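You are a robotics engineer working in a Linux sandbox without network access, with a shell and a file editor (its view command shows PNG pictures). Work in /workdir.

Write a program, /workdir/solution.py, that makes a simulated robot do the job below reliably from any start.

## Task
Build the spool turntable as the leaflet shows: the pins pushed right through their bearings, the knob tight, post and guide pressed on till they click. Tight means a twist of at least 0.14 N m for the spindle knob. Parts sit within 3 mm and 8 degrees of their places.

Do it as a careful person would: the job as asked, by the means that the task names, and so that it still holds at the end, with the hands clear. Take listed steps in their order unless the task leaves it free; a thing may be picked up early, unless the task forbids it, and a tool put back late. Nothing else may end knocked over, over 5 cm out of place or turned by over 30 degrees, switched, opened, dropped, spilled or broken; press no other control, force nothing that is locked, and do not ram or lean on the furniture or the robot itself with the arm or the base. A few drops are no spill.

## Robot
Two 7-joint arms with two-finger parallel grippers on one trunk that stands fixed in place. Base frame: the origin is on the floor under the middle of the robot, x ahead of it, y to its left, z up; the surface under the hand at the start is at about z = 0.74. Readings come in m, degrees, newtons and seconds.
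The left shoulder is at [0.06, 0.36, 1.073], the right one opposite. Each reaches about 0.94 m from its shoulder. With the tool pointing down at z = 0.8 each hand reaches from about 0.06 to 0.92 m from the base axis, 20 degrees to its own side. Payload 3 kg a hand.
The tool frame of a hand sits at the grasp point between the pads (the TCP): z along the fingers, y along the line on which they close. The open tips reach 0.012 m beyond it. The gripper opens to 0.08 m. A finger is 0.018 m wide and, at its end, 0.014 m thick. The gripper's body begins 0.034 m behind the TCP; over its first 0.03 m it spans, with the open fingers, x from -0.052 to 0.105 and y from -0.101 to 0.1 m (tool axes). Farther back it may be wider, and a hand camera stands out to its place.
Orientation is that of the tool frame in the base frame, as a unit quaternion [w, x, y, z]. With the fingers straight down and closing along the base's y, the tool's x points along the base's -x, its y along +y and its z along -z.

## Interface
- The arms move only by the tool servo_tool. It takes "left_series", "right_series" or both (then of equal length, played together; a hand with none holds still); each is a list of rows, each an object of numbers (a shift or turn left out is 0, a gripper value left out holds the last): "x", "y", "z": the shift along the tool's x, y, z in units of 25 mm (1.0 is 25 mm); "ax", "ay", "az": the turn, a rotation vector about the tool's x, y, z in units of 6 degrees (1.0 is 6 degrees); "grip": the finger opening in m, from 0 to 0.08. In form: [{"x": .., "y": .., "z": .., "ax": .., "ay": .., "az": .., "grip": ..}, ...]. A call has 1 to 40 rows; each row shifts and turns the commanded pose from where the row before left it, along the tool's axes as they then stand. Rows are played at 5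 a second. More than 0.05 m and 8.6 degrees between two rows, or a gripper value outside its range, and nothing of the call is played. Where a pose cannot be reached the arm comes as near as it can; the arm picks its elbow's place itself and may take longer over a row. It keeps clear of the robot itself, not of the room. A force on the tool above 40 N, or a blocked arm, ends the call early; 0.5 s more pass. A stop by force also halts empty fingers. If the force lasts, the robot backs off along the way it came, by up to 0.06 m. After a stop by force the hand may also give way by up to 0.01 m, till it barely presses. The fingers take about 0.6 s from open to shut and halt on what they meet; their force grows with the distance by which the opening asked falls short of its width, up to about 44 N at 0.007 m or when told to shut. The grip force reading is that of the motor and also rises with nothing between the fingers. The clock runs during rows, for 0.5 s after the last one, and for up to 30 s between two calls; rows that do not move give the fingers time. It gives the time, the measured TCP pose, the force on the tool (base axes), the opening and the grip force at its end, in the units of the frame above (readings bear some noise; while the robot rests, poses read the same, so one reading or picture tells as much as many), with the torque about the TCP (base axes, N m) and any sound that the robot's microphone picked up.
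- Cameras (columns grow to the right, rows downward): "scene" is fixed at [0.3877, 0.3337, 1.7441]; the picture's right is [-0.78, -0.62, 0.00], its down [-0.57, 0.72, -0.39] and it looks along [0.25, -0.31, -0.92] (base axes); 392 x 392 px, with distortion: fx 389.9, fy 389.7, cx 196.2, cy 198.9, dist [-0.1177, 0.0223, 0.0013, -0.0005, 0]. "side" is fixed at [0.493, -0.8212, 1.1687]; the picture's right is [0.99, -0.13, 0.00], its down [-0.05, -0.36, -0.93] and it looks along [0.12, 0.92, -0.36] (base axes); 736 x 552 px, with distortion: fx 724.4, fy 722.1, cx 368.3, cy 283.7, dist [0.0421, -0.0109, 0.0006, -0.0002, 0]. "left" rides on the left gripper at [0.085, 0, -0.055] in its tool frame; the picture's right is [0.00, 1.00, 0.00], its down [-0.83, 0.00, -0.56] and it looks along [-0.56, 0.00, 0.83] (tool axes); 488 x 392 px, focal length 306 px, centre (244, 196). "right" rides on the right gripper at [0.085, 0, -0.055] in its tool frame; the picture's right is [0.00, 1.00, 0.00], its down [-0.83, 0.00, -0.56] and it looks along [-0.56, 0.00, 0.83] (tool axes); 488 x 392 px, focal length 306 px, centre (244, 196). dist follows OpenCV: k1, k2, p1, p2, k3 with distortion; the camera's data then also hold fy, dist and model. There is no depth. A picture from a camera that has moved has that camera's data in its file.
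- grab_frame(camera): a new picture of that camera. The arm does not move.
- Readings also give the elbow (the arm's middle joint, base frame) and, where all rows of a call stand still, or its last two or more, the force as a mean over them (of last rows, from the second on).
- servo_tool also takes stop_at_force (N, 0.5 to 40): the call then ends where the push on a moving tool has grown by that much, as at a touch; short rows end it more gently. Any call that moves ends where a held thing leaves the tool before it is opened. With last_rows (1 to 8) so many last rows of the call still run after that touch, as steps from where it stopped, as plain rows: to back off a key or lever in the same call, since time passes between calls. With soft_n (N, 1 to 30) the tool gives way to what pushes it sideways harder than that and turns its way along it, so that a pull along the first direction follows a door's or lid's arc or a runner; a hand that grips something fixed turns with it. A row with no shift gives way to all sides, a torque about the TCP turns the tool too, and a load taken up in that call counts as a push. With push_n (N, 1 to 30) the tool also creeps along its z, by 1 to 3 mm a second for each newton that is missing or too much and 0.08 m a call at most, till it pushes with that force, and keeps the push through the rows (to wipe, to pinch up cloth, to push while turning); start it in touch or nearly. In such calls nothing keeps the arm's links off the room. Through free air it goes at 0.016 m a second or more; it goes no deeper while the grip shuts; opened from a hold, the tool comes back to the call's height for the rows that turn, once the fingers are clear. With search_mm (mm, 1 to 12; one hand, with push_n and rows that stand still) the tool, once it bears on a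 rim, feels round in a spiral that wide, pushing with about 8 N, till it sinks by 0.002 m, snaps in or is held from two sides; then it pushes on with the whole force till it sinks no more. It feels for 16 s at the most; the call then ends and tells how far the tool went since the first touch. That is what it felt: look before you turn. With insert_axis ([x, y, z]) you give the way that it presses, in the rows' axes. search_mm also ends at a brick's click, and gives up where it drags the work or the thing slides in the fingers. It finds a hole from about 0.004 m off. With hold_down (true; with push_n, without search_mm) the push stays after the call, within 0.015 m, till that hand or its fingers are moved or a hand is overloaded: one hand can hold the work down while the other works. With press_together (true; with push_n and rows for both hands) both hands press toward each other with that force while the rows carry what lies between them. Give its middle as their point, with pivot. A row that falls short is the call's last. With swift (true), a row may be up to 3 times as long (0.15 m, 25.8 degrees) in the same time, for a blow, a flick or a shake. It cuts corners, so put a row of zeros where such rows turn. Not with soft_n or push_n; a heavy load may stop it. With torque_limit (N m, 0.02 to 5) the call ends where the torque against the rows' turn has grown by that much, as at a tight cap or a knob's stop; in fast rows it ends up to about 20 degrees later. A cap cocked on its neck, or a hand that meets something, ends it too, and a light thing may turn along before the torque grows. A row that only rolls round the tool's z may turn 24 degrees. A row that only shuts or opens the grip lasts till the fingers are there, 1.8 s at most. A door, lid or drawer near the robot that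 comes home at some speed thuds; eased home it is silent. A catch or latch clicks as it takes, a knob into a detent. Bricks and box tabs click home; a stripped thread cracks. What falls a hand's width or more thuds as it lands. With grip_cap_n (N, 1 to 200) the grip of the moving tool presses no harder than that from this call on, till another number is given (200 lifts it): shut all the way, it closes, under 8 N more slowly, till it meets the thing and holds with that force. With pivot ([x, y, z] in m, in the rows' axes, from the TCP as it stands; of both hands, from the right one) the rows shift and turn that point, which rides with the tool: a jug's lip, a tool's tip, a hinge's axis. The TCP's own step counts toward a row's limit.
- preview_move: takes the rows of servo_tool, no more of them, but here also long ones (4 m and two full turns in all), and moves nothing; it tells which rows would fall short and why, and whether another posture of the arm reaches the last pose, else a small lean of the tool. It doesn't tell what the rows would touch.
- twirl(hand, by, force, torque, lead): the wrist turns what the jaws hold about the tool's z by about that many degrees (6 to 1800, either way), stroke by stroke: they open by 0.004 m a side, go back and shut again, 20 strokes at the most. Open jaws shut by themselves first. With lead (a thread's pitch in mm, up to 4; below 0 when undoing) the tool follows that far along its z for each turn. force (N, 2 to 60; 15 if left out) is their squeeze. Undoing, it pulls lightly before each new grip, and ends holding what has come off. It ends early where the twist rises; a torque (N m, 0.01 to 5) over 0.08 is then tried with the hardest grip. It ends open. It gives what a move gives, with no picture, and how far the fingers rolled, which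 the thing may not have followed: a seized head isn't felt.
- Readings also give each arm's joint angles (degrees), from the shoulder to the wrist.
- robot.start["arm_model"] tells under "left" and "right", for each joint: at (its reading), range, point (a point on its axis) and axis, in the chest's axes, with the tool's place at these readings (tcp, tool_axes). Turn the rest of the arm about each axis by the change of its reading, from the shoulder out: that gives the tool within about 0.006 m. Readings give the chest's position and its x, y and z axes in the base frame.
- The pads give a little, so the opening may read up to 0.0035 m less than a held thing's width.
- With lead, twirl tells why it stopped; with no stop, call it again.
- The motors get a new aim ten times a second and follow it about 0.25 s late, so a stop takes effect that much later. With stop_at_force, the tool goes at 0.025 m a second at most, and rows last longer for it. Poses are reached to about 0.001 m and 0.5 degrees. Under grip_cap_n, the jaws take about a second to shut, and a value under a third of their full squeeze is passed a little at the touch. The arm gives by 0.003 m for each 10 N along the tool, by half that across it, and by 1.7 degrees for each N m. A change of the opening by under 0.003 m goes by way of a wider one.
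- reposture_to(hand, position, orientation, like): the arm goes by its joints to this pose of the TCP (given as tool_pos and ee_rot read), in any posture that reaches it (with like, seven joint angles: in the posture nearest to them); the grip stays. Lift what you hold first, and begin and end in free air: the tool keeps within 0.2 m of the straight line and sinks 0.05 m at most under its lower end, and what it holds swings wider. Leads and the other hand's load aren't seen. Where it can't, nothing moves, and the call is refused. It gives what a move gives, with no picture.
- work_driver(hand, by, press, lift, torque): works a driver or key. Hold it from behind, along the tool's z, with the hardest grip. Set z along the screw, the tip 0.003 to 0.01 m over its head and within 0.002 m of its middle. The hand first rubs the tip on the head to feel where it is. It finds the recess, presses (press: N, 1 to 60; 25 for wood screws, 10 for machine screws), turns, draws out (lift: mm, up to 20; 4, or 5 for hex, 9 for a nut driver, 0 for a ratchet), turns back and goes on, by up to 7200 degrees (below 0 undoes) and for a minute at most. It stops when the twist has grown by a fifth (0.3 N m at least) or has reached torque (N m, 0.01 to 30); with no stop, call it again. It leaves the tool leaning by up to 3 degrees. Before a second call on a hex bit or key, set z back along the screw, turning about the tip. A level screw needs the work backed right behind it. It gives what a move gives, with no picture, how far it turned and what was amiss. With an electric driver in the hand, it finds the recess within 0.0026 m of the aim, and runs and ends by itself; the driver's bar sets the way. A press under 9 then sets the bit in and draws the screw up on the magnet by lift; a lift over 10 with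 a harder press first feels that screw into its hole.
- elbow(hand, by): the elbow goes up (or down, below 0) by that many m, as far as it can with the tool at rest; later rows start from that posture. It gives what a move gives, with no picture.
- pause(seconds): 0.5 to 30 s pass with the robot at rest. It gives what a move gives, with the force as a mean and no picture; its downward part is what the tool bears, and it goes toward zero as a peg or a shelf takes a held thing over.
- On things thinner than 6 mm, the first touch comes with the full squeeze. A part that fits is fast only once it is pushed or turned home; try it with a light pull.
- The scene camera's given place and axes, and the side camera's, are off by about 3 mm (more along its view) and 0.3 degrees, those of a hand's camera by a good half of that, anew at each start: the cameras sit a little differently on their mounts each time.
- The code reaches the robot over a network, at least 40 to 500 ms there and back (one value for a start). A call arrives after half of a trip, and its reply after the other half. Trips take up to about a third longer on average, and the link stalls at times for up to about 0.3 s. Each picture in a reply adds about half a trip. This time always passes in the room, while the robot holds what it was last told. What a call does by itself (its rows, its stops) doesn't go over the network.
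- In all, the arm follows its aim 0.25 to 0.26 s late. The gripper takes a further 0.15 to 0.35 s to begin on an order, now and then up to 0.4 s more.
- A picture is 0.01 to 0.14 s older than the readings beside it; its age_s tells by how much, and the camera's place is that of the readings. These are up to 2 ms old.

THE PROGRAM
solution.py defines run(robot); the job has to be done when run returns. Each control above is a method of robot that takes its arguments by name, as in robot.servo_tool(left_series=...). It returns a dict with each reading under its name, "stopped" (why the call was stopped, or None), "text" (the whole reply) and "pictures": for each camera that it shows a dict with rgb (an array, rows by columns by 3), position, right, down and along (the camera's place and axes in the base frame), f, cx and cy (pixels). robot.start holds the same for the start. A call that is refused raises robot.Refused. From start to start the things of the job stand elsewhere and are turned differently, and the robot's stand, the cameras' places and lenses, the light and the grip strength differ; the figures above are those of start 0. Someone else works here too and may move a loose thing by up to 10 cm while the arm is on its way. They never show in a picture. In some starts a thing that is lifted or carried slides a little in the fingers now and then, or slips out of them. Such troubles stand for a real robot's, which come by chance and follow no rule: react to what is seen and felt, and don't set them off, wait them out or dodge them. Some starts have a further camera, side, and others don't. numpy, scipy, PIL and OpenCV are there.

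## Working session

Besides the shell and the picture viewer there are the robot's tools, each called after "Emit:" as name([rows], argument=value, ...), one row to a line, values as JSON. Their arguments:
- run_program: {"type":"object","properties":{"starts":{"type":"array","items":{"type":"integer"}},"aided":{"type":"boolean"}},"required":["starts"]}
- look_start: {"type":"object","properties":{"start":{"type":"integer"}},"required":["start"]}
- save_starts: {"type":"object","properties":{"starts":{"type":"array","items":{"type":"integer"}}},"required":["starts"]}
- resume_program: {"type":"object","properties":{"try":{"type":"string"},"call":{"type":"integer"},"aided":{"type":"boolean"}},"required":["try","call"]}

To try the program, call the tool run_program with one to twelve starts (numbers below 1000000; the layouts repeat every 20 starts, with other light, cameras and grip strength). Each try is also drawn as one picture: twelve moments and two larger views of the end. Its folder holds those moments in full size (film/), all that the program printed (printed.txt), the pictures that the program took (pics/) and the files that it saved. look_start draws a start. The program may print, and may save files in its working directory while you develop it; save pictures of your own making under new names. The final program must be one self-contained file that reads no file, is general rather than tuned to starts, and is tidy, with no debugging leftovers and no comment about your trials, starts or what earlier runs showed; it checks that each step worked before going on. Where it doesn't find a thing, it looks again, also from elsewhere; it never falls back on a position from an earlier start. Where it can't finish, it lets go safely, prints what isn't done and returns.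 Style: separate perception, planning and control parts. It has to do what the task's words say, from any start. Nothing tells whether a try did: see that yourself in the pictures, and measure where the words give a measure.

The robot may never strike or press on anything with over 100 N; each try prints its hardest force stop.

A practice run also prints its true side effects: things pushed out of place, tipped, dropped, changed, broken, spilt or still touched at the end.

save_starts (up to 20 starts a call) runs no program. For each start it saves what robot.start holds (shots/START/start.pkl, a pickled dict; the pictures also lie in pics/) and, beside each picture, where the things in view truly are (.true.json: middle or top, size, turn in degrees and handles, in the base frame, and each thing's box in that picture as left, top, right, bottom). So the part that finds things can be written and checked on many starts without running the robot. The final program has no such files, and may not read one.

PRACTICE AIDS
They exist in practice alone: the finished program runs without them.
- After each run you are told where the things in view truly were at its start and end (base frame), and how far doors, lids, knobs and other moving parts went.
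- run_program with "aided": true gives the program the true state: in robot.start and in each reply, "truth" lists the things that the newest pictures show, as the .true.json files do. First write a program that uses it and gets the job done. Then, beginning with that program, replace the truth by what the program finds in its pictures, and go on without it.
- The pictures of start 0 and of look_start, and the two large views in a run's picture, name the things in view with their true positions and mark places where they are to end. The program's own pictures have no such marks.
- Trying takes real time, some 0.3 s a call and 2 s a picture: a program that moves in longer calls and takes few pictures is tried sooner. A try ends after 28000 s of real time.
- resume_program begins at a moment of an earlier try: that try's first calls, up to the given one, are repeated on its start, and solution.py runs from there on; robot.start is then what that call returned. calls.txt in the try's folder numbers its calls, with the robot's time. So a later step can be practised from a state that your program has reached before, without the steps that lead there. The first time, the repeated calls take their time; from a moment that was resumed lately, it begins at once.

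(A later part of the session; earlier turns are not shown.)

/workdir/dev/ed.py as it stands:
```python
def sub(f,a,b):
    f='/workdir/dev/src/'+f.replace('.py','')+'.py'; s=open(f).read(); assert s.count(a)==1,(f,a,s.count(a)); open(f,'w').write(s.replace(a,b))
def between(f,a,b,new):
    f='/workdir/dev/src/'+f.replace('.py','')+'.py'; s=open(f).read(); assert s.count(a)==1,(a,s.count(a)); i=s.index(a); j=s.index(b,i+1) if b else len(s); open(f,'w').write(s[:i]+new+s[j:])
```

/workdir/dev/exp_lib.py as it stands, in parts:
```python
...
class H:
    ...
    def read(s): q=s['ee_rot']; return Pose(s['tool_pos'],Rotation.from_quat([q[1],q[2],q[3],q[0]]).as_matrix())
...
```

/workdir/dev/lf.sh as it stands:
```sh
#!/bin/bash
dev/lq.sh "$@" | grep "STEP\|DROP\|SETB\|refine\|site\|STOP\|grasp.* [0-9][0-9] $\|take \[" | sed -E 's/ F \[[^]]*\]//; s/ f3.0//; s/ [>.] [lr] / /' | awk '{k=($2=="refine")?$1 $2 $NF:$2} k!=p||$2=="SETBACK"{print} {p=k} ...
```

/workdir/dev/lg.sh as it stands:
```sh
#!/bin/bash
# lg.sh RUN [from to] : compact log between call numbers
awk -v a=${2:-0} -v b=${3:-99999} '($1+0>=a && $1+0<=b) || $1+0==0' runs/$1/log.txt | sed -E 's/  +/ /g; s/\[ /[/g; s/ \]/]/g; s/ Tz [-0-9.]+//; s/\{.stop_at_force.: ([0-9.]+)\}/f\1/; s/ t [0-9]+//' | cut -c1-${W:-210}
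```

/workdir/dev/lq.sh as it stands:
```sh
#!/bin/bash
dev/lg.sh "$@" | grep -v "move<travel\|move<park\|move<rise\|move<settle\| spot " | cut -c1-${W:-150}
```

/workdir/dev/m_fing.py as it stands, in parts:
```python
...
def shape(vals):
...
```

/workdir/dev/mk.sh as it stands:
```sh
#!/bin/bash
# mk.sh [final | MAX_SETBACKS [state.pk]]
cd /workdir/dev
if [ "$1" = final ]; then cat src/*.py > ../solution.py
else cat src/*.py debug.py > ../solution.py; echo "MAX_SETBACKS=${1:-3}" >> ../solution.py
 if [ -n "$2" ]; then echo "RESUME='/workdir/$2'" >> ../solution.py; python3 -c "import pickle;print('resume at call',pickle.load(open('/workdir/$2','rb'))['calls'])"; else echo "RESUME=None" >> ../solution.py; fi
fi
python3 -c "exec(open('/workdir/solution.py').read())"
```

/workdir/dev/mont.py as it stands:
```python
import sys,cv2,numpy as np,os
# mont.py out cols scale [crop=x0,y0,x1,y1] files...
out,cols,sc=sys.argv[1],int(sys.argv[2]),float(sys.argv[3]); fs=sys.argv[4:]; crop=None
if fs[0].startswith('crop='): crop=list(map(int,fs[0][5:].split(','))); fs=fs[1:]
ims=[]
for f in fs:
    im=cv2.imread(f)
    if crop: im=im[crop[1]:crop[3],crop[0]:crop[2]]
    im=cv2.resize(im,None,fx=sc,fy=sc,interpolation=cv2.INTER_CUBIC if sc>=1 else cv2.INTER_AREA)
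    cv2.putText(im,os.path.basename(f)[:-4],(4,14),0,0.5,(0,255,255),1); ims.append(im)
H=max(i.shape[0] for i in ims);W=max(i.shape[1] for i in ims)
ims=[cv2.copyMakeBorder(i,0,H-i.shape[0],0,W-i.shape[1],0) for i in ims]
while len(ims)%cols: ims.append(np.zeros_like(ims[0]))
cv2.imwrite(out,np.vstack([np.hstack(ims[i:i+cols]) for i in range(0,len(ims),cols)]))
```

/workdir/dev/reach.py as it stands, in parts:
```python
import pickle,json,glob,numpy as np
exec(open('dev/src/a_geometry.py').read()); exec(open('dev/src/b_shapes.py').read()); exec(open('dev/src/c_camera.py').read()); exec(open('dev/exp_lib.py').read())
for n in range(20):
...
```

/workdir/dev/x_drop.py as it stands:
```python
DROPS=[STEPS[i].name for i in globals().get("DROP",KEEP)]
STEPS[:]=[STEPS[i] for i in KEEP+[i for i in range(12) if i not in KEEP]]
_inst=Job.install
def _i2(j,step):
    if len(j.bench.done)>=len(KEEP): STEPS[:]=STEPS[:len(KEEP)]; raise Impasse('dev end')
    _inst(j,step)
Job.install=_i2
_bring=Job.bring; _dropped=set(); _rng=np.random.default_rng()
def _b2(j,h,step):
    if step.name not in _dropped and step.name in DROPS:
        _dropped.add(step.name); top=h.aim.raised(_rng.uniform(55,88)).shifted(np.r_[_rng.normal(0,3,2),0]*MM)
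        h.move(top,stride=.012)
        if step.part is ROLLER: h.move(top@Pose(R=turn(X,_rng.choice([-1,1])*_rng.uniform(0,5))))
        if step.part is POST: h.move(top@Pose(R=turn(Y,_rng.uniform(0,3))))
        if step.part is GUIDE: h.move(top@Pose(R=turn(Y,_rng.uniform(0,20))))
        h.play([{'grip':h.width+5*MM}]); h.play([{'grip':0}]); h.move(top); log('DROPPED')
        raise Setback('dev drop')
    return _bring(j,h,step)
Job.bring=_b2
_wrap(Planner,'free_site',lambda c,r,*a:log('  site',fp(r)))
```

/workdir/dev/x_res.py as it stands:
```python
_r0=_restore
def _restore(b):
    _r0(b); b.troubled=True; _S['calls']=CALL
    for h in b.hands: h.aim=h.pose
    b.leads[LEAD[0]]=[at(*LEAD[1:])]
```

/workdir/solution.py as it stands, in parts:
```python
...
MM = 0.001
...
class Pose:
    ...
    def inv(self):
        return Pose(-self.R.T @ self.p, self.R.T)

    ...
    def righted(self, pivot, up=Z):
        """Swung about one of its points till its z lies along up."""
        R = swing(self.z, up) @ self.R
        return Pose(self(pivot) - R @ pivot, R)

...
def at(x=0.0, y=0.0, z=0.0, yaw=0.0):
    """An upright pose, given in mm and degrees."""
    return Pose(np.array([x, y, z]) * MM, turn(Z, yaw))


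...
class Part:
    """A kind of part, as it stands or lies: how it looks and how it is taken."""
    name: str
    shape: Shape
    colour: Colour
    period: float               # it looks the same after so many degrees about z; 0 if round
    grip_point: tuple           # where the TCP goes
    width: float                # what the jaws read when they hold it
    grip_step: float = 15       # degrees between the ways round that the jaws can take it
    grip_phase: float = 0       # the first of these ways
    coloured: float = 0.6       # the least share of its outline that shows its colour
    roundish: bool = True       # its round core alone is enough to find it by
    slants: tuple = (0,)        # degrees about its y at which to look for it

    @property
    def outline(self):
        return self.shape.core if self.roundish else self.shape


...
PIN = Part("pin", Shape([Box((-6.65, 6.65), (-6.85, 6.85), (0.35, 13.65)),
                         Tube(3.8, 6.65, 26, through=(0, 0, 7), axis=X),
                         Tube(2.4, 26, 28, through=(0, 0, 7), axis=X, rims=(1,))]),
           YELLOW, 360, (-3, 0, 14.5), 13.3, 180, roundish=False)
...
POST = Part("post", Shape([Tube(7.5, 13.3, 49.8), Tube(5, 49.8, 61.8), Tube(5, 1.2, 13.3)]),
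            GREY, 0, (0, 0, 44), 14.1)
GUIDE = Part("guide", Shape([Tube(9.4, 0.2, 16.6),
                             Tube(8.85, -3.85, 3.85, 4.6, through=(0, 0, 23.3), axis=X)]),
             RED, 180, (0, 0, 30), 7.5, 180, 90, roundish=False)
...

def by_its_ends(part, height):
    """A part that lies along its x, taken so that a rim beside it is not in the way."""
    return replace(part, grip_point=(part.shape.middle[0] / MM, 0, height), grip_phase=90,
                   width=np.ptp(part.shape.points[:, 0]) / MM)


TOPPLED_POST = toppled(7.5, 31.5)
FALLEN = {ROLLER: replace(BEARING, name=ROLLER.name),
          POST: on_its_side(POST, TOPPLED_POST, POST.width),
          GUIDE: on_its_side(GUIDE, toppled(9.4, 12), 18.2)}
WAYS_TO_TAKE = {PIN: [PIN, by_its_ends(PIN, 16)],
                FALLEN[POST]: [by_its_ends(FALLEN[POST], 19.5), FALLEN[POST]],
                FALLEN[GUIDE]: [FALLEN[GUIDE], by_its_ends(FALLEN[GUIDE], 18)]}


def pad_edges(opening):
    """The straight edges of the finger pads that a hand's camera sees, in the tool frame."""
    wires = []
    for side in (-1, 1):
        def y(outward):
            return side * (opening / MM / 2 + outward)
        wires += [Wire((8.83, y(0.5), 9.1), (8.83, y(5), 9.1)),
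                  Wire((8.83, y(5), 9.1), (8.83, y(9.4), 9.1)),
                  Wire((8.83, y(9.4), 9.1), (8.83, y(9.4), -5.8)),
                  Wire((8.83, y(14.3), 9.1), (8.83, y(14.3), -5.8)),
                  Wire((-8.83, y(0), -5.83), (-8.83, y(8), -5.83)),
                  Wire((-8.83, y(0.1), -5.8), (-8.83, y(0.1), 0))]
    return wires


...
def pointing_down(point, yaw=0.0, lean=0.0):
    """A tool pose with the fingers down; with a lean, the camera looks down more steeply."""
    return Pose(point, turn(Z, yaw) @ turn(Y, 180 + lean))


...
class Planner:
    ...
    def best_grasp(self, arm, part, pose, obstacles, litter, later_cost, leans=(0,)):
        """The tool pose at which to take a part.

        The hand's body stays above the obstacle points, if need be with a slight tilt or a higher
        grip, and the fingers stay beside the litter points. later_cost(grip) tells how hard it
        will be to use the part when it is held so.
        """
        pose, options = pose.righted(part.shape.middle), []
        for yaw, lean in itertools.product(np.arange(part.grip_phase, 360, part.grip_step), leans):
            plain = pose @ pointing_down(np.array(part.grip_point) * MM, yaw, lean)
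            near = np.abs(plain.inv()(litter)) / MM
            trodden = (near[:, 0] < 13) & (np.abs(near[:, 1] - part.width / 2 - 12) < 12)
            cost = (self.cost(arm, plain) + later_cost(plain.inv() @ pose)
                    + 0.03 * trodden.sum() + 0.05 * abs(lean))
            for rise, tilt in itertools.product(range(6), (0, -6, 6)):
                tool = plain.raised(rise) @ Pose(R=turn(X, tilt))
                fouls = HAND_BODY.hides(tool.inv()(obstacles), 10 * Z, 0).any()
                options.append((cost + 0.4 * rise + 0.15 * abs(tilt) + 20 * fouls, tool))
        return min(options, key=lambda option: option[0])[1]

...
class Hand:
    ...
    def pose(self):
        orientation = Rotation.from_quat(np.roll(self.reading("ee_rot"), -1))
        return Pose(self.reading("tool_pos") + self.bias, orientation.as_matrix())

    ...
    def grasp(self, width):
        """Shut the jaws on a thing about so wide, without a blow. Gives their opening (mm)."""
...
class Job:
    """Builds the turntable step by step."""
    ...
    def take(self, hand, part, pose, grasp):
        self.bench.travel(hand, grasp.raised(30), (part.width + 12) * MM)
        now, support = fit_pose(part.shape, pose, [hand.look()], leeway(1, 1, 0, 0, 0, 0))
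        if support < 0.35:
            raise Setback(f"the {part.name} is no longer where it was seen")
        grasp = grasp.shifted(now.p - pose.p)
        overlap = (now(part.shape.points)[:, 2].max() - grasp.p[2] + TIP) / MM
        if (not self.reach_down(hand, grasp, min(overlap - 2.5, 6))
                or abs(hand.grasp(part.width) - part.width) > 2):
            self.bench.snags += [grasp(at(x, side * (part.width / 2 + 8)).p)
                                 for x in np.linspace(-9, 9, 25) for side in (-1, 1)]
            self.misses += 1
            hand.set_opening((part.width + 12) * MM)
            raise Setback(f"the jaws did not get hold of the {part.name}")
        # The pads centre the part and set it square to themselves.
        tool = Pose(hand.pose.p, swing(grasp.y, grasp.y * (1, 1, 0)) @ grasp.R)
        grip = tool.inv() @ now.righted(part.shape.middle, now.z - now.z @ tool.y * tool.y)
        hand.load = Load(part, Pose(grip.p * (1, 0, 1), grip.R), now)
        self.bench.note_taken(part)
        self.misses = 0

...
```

```bash
cd /workdir; dev/lf.sh 038_start5 258 600 | grep -v "refine\|probe" | head -50
```

```text
258 STEP guide clicked onto the post
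270 site [780. 490. 740.]|-90
272 take [476.4 181.4 740.7]|103 d [0.5 0.6 -0.] -0.0 0.53
280 SETBACK the jaws did not get hold of the guide
295 site [780. 490. 740.]|-90
297 take [478.7 182.3 740.3]|102 d [0.8 0.5 -0.] -0.0 0.38
305 SETBACK the jaws did not get hold of the guide
320 site [780. 490. 740.]|-90
322 take [478.7 182.4 740.3]|103 d [0.5 0.6 -0.] -0.0 0.52
330 SETBACK the jaws did not get hold of the guide
345 site [780. 490. 740.]|-90
347 take [479.8 182.6 740.2]|103 d [1.3 0.6 -0.] -0.0 0.4
353 SETBACK the jaws did not get hold of the guide
368 site [780. 490. 740.]|-90
370 take [478.9 182.2 740.1]|103 d [0.4 0.3 -0.] -0.0 0.52
376 SETBACK the jaws did not get hold of the guide
391 site [780. 490. 740.]|-90
393 take [478.8 182.5 739.8]|104 d [0.1 0.4 -0.] -0.0 0.36
399 SETBACK the jaws did not get hold of the guide
414 site [780. 490. 740.]|-90
416 take [478.9 181.7 739.9]|104 d [0.4 -0.3 0.] -0.0 0.61
424 SETBACK the jaws did not get hold of the guide
```

```bash
cd /workdir; dev/lq.sh 038_start5 264 353 | grep "plan\|refine\|STOP\|grasp\|SETB" | sed -E 's/ F \[[^]]*\]//' | cut -c1-110
```

```text
270 grasp plan [478.2 181.5 754.9]|-77 lean 0 cramp 0.0
277 > l probe<reach_down 8 f3.0 STOP [478.6 181.2 765.]|-77 w 30.7 0 
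278 > l probe<reach_down 6 f3.0 STOP [478.7 181.3 765.]|-77 w 30.7 0 
280 SETBACK the jaws did not get hold of the guide
287 refine guide [473.4 188.2 735.1]|7 0.26 
287 refine guide [470.5 179.5 740.4]|22 0.26 
287 refine guide [478. 181.8 740.3]|103 0.44 FALLEN 
287 refine guide [477.9 181.8 740.3]|102 0.45 FALLEN 
295 grasp plan [478.8 177.7 758.3]|-168 lean 24 cramp 0.0
302 > l probe<reach_down 8 f3.0 STOP [478.8 178.3 765.1]|-168 w 43.9 0 
303 > l probe<reach_down 4 f3.0 STOP [479.1 178.1 765.3]|-168 w 43.9 0 
305 SETBACK the jaws did not get hold of the guide
312 refine guide [469.2 182.3 741.6]|-162 0.25 
312 refine guide [481.5 171.4 736.4]|-172 0.2 
312 refine guide [476. 187.1 741.8]|43 0.22 
312 refine guide [478.2 181.8 740.3]|103 0.45 FALLEN 
312 refine guide [470.1 193.1 739.4]|104 0.0 FALLEN 
312 refine guide [478.2 181.8 740.3]|103 0.44 FALLEN 
320 grasp plan [478.2 181.8 754.8]|-77 lean 0 cramp 0.0
327 > l probe<reach_down 7 f3.0 STOP [479. 183.3 765.]|-77 w 30.4 0 
328 > l probe<reach_down 6 f3.0 STOP [479. 183.4 765.]|-77 w 30.3 0 
330 SETBACK the jaws did not get hold of the guide
337 refine guide [472.3 190.7 734.1]|12 0.26 9
337 refine guide [471.9 182.1 736.3]|-171 0.25 
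337 refine guide [482.8 171.9 735.3]|-174 0.25 
337 refine guide [478.5 182. 740.2]|103 0.45 FALLEN 
337 refine guide [479.4 183.3 738.2]|103 0.4 FALLEN 
345 grasp plan [479.4 178. 758.2]|-167 lean 24 cramp 0.0
350 > l probe<reach_down 7 f3.0 STOP [480.7 178.2 766.8]|-168 w 43.7 0 
351 > l probe<reach_down 5 f3.0 STOP [480.7 178.1 766.9]|-168 w 43.7 0 
353 SETBACK the jaws did not get hold of the guide
```

```bash
cd /workdir; python3 - <<'E'
exec(open('dev/ed.py').read())
sub('b_shapes',"by_its_ends(FALLEN[GUIDE], 18)","by_its_ends(FALLEN[GUIDE], 20.5)")
sub('b_shapes',"by_its_ends(FALLEN[POST], 19.5)","by_its_ends(FALLEN[POST], 19)")
between('e_plan',"        pose, options = pose.righted","            trodden =",'''        pose, point, options = pose.righted(part.shape.middle), at(*part.grip_point).p, []
        for yaw, lean in itertools.product(np.arange(part.grip_phase, 360, part.grip_step), leans):
            plain = pose @ pointing_down(point, yaw, lean)
            near = np.abs((pose @ pointing_down(point, yaw)).inv()(litter)) / MM
''')
E
dev/mk.sh 3 runs/036_start5/state3.pk; echo "KEEP=[0,3,10,11,1,4]; DROP=[]; CALL=258; LEAD=('guide',478,182,740)" >> solution.py; cat dev/x_drop.py dev/x_res.py >> solution.py; cat >> solution.py <<'E'
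_f0=Job.fetch
def _f1(j,step):
    if step.part is PIN: j.misses=1
    return _f0(j,step)
Job.fetch=_f1
E
python3 -c "exec(open('/workdir/solution.py').read())"
```

```text
resume at call 236
```

Emit:
resume_program(try="036_start5", call=258, aided=true)

```text
start 5: the program ran to its end; ended at 828 s after 98 calls; force stops 0; side effects: none; picture: runs/039_start5/film.png
truly, at the start (base frame, m): turntable base middle [0.609, 0.021, 0.772], turned 168.0 degrees; ball bearing middle [0.656, 0.4, 0.757], turned 0.0 degrees; axle pin middle [0.566, 0.4, 0.753], turned -180.0 degrees; ball bearing middle [0.656, 0.345, 0.757], turned 0.0 degrees; axle pin middle [0.566, 0.345, 0.753], turned -180.0 degrees; ball bearing middle [0.656, 0.29, 0.757], turned 0.0 degrees; axle pin middle [0.566, 0.29, 0.753], turned -180.0 degrees; spool platter middle [0.612, -0.221, 0.756], turned -95.0 degrees; ball bearing middle [0.61, 0.25, 0.749], turned -90.0 degrees; spool collar middle [0.679, -0.451, 0.747], turned 80.0 degrees; spindle knob middle [0.564, -0.327, 0.752], turned -89.0 degrees; guide post middle [0.658, 0.205, 0.777], turned -90.0 degrees; filament guide middle [0.428, 0.067, 0.756], turned -16.0 degrees; bearing tray middle [0.598, 0.3, 0.748], turned -90.0 degrees; platter tray middle [0.608, -0.266, 0.746], turned -95.0 degrees
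truly, at the end (base frame, m): turntable base middle [0.606, 0.02, 0.772], turned 168.0 degrees; ball bearing middle [0.6, -0.025, 0.761], turned -42.0 degrees; axle pin middle [0.596, -0.03, 0.762], turned -42.0 degrees; ball bearing middle [0.652, 0.347, 0.757], turned 1.0 degrees; axle pin middle [0.562, 0.345, 0.753], turned -180.0 degrees; ball bearing middle [0.652, 0.292, 0.757], turned 1.0 degrees; axle pin middle [0.562, 0.29, 0.753], turned -179.0 degrees; spool platter middle [0.612, -0.221, 0.756], turned -95.0 degrees; ball bearing middle [0.606, 0.251, 0.749], turned -89.0 degrees; spool collar middle [0.679, -0.451, 0.747], turned 80.0 degrees; spindle knob middle [0.564, -0.327, 0.752], turned -89.0 degrees; guide post middle [0.517, 0.039, 0.78], turned 79.0 degrees; filament guide middle [0.784, 0.324, 0.749], turned 179.0 degrees; bearing tray middle [0.593, 0.301, 0.748], turned -89.0 degrees; printed pulley middle [0.498, -0.68, 0.753], turned -90.0 degrees; cloth tray middle [0.838, 0.725, 0.752], turned -90.0 degrees
guide clicked onto the post: the jaws did not get hold of the guide.
guide clicked onto the post: the jaws did not get hold of the guide.
guide clicked onto the post: the jaws did not get hold of the guide.
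dev stop
```

```bash
cd /workdir; dev/lq.sh 039_start5 258 600 | grep "STEP\|plan\|SETB\|grasp.* [0-9][0-9] $" | sed -E 's/ F \[[^]]*\]//' | cut -c1-100
```

```text
258 STEP guide clicked onto the post
270 grasp plan [478. 181.7 754.6]|-78 lean 0 cramp 0.0
280 . l set_opening<grasp 1 [478.3 182.8 758.]|-78 w 23.2 27 
281 SETBACK the jaws did not get hold of the guide
296 grasp plan [473.5 177.2 760.6]|-168 lean 0 cramp 0.0
307 . l set_opening<grasp 1 [474.2 177.3 766.8]|-168 w 29.8 30 
308 SETBACK the jaws did not get hold of the guide
323 grasp plan [472.1 191.8 754.8]|-95 lean 0 cramp 0.0
331 SETBACK the jaws did not get hold of the guide
346 grasp plan [472. 187.5 760.7]|175 lean 0 cramp 0.0
353 . l set_opening<grasp 1 [472.4 187.3 760.5]|175 w 32.1 30 
356 SETBACK stopped in row 28 (left hand): the held thing left the tool; the commanded pose is now t
```

```bash
cd /workdir; python3 - <<'E'
exec(open('dev/ed.py').read())
sub('b_shapes',"by_its_ends(FALLEN[GUIDE], 20.5)","by_its_ends(FALLEN[GUIDE], 16)")
sub('b_shapes',"""    coloured: float = 0.6 ""","""    grip_slack: float = 6       # how far above the grip point the jaws may be stopped
    coloured: float = 0.6 """)
sub('b_shapes',"width=np.ptp(part.shape.points[:, 0]) / MM)","grip_slack=11, width=np.ptp(part.shape.points[:, 0]) / MM)")
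sub('g_job',"""min(overlap - 2.5, 6))
                or abs(hand.grasp(part.width) - part.width) > 2):""","""min(overlap - 2.5, part.grip_slack))
                or not -3 < hand.grasp(part.width) - part.width < 2):""")
E
dev/mk.sh 4 runs/036_start5/state3.pk; echo "KEEP=[0,3,10,11,1,4]; DROP=[]; CALL=258; LEAD=('guide',478,182,740)" >> solution.py; cat dev/x_drop.py dev/x_res.py >> solution.py; cat >> solution.py <<'E'
_f0=Job.fetch
def _f1(j,step):
    if step.part is PIN: j.misses=1
    return _f0(j,step)
Job.fetch=_f1
E
python3 -c "exec(open('/workdir/solution.py').read())"
```

```text
resume at call 236
```

Emit:
resume_program(try="036_start5", call=258, aided=true)

```text
start 5: the program ran to its end; ended at 872 s after 119 calls; force stops 1, the hardest at 40 N; side effects: tt left is still touched; picture: runs/040_start5/film.png
truly, at the start (base frame, m): turntable base middle [0.609, 0.021, 0.772], turned 168.0 degrees; ball bearing middle [0.656, 0.4, 0.757], turned 0.0 degrees; axle pin middle [0.566, 0.4, 0.753], turned -180.0 degrees; ball bearing middle [0.656, 0.345, 0.757], turned 0.0 degrees; axle pin middle [0.566, 0.345, 0.753], turned -180.0 degrees; ball bearing middle [0.656, 0.29, 0.757], turned 0.0 degrees; axle pin middle [0.566, 0.29, 0.753], turned -180.0 degrees; spool platter middle [0.612, -0.221, 0.756], turned -95.0 degrees; ball bearing middle [0.61, 0.25, 0.749], turned -90.0 degrees; spool collar middle [0.679, -0.451, 0.747], turned 80.0 degrees; spindle knob middle [0.564, -0.327, 0.752], turned -89.0 degrees; guide post middle [0.658, 0.205, 0.777], turned -90.0 degrees; filament guide middle [0.428, 0.067, 0.756], turned -16.0 degrees; bearing tray middle [0.598, 0.3, 0.748], turned -90.0 degrees; platter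 tray middle [0.608, -0.266, 0.746], turned -95.0 degrees
truly, at the end (base frame, m): turntable base middle [0.606, 0.02, 0.772], turned 168.0 degrees; ball bearing middle [0.6, -0.025, 0.761], turned -42.0 degrees; axle pin middle [0.596, -0.03, 0.762], turned -42.0 degrees; ball bearing middle [0.657, 0.346, 0.757], turned 0.0 degrees; axle pin middle [0.567, 0.345, 0.753], turned 174.0 degrees; ball bearing middle [0.657, 0.291, 0.757], turned 0.0 degrees; axle pin middle [0.567, 0.29, 0.753], turned 173.0 degrees; spool platter middle [0.612, -0.221, 0.756], turned -95.0 degrees; ball bearing middle [0.611, 0.25, 0.749], turned -90.0 degrees; spool collar middle [0.679, -0.451, 0.747], turned 80.0 degrees; spindle knob middle [0.564, -0.327, 0.752], turned -89.0 degrees; guide post middle [0.517, 0.039, 0.78], turned 79.0 degrees; filament guide middle [0.479, 0.174, 0.749], turned 15.0 degrees; bearing tray middle [0.599, 0.3, 0.748], turned -90.0 degrees; printed pulley middle [0.498, -0.68, 0.753], turned -90.0 degrees; printed cube middle [0.498, -0.77, 0.757], turned -82.0 degrees
guide clicked onto the post: the jaws did not get hold of the guide.
guide clicked onto the post: the jaws did not get hold of the guide.
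guide clicked onto the post: the jaws did not get hold of the guide.
guide clicked onto the post: the jaws did not get hold of the guide.
dev stop
```

```bash
cd /workdir; dev/lq.sh 040_start5 258 600 | grep "STEP\|plan\|SETB\|grasp.* [0-9][0-9] $" | sed -E 's/ F \[[^]]*\]//' | cut -c1-100
```

```text
258 STEP guide clicked onto the post
270 grasp plan [478. 181.7 754.7]|-78 lean 0 cramp 0.0
278 SETBACK the jaws did not get hold of the guide
293 grasp plan [479. 177.7 756.]|-168 lean 0 cramp 0.0
304 SETBACK the jaws did not get hold of the guide
319 grasp plan [477.6 181.5 754.2]|-77 lean 0 cramp 0.0
329 SETBACK the jaws did not get hold of the guide
344 grasp plan [478.4 177.3 755.9]|-166 lean 0 cramp 0.0
353 . l set_opening<grasp 1 [478.9 177.2 769.8]|-166 w 15.6 30 
354 SETBACK the jaws did not get hold of the guide
369 grasp plan [478.2 176.4 754.4]|-73 lean 0 cramp 0.0
377 SETBACK the jaws did not get hold of the guide
```

```bash
cd /workdir; dev/lq.sh 040_start5 295 304 | cut -c1-170; dev/lq.sh 040_start5 346 354 | cut -c1-170; python3 dev/mont.py v/a.png 2 1 runs/040_start5/{295,346}_take.png
```

```text
295 take [478.6 181.9 740.]|102 d [0.4 0.2 0.] 0.0 0.44
296 > l probe<reach_down 4 f3.0 [479.5 177.7 770.9]|-168 F [0.4 0. -0.6] w 44.0 0 
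298 settle err [-0.2 -0.4 0.]
299 > l probe<reach_down 8 f3.0 STOP [478.7 178. 764.8]|-168 F [0.2 -0.3 -0.1] w 44.0 0 
300 > l probe<reach_down 5 f3.0 STOP [478.8 178. 764.8]|-168 F [0.4 -0.1 0.2] w 44.0 0 
301 . l move<reach_down 1 [478.8 177.9 766.]|-168 F [0.2 0.3 0.8] w 44.0 0 
302 . l set_opening<grasp 1 [479. 177.7 765.3]|-168 F [0.8 0.6 0.] w 33.9 0 
303 > l set_opening<grasp 1 STOP [479.6 177.9 769.7]|-168 F [-0.1 0. -0.6] w 16.5 30 ['stopped in row 1 (left hand): the force on the tool passed its 
304 . l set_opening<take 1 [479.6 177.9 769.6]|-168 F [-0.1 0. 0.5] w 43.5 0 
304 SETBACK the jaws did not get hold of the guide
346 take [477.6 181.3 739.9]|104 d [0.3 0. -0.] -0.0 0.46
347 > l probe<reach_down 4 f3.0 [478.2 176.9 770.4]|-166 F [-0.3 0.4 0.8] w 43.9 0 
348 settle err [-0.3 -0.3 0.6]
349 > l probe<reach_down 8 f3.0 STOP [478.2 176.7 765.3]|-166 F [0.4 0.7 0.5] w 43.9 0 
350 > l probe<reach_down 5 f3.0 STOP [479. 176.5 765.2]|-166 F [0.3 -0.1 0.] w 43.9 0 
351 . l move<reach_down 1 [479. 176.5 765.2]|-166 F [-0.3 0.4 0.5] w 43.9 0 
352 . l set_opening<grasp 1 [478.9 177. 765.6]|-166 F [-0.5 0.6 -0.2] w 34.1 0 
353 . l set_opening<grasp 1 [478.9 177.2 769.8]|-166 F [-2.8 2.7 11.5] w 15.6 30 
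354 . l set_opening<take 1 [478.8 177.7 769.9]|-166 F [-0.4 0.7 -0.5] w 43.4 0 
354 SETBACK the jaws did not get hold of the guide
```

View /workdir/v/a.png

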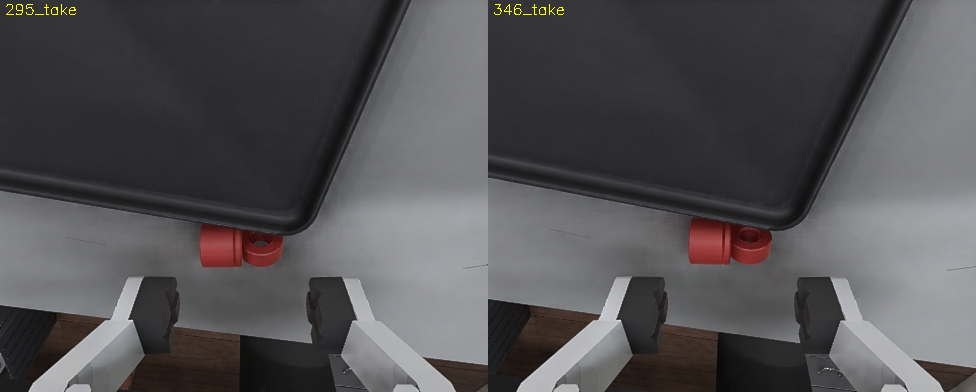

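```bash
cd /workdir; python3 - <<'E'
exec(open('dev/ed.py').read())
sub('b_shapes',"""    grip_slack: float = 6       # how far above the grip point the jaws may be stopped
""","")
sub('g_job',"min(overlap - 2.5, part.grip_slack)","min(overlap - 2.5, 6)")
between('b_shapes',"def by_its_ends","TOPPLED_POST = ",'''def by_its_ends(part, height, *offsets):
    """Ways to take a part that lies along its x so that a rim beside it is not in the way."""
    return [replace(part, grip_point=(part.shape.middle[0] / MM, offset, height), grip_phase=90,
                    width=np.ptp(part.shape.points[:, 0]) / MM) for offset in offsets]


''')
between('b_shapes',"WAYS_TO_TAKE = ","def pad_edges",'''WAYS_TO_TAKE = {PIN: [PIN, *by_its_ends(PIN, 15, 4, -4)],
                FALLEN[POST]: [*by_its_ends(FALLEN[POST], 19, 0), FALLEN[POST],
                               *by_its_ends(FALLEN[POST], 15, 5, -5)],
                FALLEN[GUIDE]: [FALLEN[GUIDE], *by_its_ends(FALLEN[GUIDE], 15, 5, -5)]}


''')
E
dev/mk.sh 4 runs/036_start5/state3.pk; echo "KEEP=[0,3,10,11,1,4]; DROP=[]; CALL=258; LEAD=('guide',478,182,740)" >> solution.py; cat dev/x_drop.py dev/x_res.py >> solution.py; cat >> solution.py <<'E'
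_f0=Job.fetch
def _f1(j,step):
    if step.part is PIN: j.misses=1
    return _f0(j,step)
Job.fetch=_f1
E
python3 -c "exec(open('/workdir/solution.py').read())"
```

```text
resume at call 236
```

Emit:
resume_program(try="036_start5", call=258, aided=true)

```text
start 5: the program ran to its end; ended at 954 s after 198 calls; force stops 0; side effects: none; picture: runs/041_start5/film.png
truly, at the start (base frame, m): turntable base middle [0.609, 0.021, 0.772], turned 168.0 degrees; ball bearing middle [0.656, 0.4, 0.757], turned 0.0 degrees; axle pin middle [0.566, 0.4, 0.753], turned -180.0 degrees; ball bearing middle [0.656, 0.345, 0.757], turned 0.0 degrees; axle pin middle [0.566, 0.345, 0.753], turned -180.0 degrees; ball bearing middle [0.656, 0.29, 0.757], turned 0.0 degrees; axle pin middle [0.566, 0.29, 0.753], turned -180.0 degrees; spool platter middle [0.612, -0.221, 0.756], turned -95.0 degrees; ball bearing middle [0.61, 0.25, 0.749], turned -90.0 degrees; spool collar middle [0.679, -0.451, 0.747], turned 80.0 degrees; spindle knob middle [0.564, -0.327, 0.752], turned -89.0 degrees; guide post middle [0.658, 0.205, 0.777], turned -90.0 degrees; filament guide middle [0.428, 0.067, 0.756], turned -16.0 degrees; bearing tray middle [0.598, 0.3, 0.748], turned -90.0 degrees; platter tray middle [0.608, -0.266, 0.746], turned -95.0 degrees
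truly, at the end (base frame, m): turntable base middle [0.604, 0.02, 0.772], turned 168.0 degrees; ball bearing middle [0.598, -0.025, 0.761], turned -42.0 degrees; axle pin middle [0.593, -0.03, 0.762], turned -42.0 degrees; ball bearing middle [0.65, 0.349, 0.757], turned 2.0 degrees; axle pin middle [0.691, 0.001, 0.762], turned -103.0 degrees; ball bearing middle [0.683, 0.002, 0.761], turned -103.0 degrees; axle pin middle [0.561, 0.291, 0.753], turned -179.0 degrees; spool platter middle [0.612, -0.221, 0.756], turned -95.0 degrees; ball bearing middle [0.605, 0.252, 0.749], turned -88.0 degrees; spool collar middle [0.679, -0.451, 0.747], turned 80.0 degrees; spindle knob middle [0.564, -0.327, 0.752], turned -89.0 degrees; guide post middle [0.514, 0.04, 0.78], turned 78.0 degrees; filament guide middle [0.514, 0.04, 0.815], turned 167.0 degrees; printed pulley middle [0.498, -0.68, 0.753], turned -90.0 degrees; green wiping cloth middle [0.556, 0.732, 0.763], its own corners [[0.516, 0.837, 0.742], [0.521, 0.75, 0.741], [0.62, 0.653, 0.741], [0.528, 0.778, 0.764]], 18% lying open; printed cube middle [0.498, -0.77, 0.757], turned -82.0 degrees
guide clicked onto the post: the jaws did not get hold of the guide.
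Stopped: dev end.
The turntable is built.
```

```bash
cd /workdir; dev/lq.sh 041_start5 258 600 | grep "STEP\|plan\|SETB\|grasp.* [0-9][0-9] $" | sed -E 's/ F \[[^]]*\]//' | cut -c1-100
```

```text
258 STEP guide clicked onto the post
270 grasp plan [478. 181.7 754.8]|-77 lean 0 cramp 0.0
281 . l set_opening<grasp 1 [478.6 183. 757.8]|-78 w 24.0 12 
282 . l set_opening<grasp 1 [478.6 182.5 757.8]|-78 w 23.0 27 
283 SETBACK the jaws did not get hold of the guide
298 grasp plan [469. 175.6 755.3]|-166 lean 0 cramp 0.0
307 . l set_opening<grasp 1 [470.5 174.9 754.8]|-166 w 32.1 30 
318 grasp plan [780. 362. 754.]|-90 lean 30 cramp 0.0
327 . l set_opening<grasp 1 [778.8 359.7 753.9]|-90 w 18.0 30 
341 grasp plan [780. 491.5 770.]|-59 lean 0 cramp 0.0
350 . l set_opening<grasp 1 [780.2 491.8 769.3]|-59 w 7.8 30 
366 STEP bearing 2 in its fork
370 grasp plan [651.4 292.2 767.6]|1 lean 0 cramp 0.0
377 . l set_opening<grasp 1 [650.9 291.9 766.8]|1 w 7.1 31 
393 STEP pin 2 through its bearing
405 grasp plan [560. 348.2 761.1]|91 lean 0 cramp 0.07
412 . l set_opening<grasp 1 [559.9 348.3 761.]|91 w 33.7 30 
426 grasp plan [781.4 374.2 754.5]|89 lean 0 cramp 0.0
433 . l set_opening<grasp 1 [782.6 373.9 754.5]|89 w 13.4 30 
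```

```bash
cd /workdir; cp -r dev/src dev/src_041; dev/mk.sh 100
```

```text
(no output)
```

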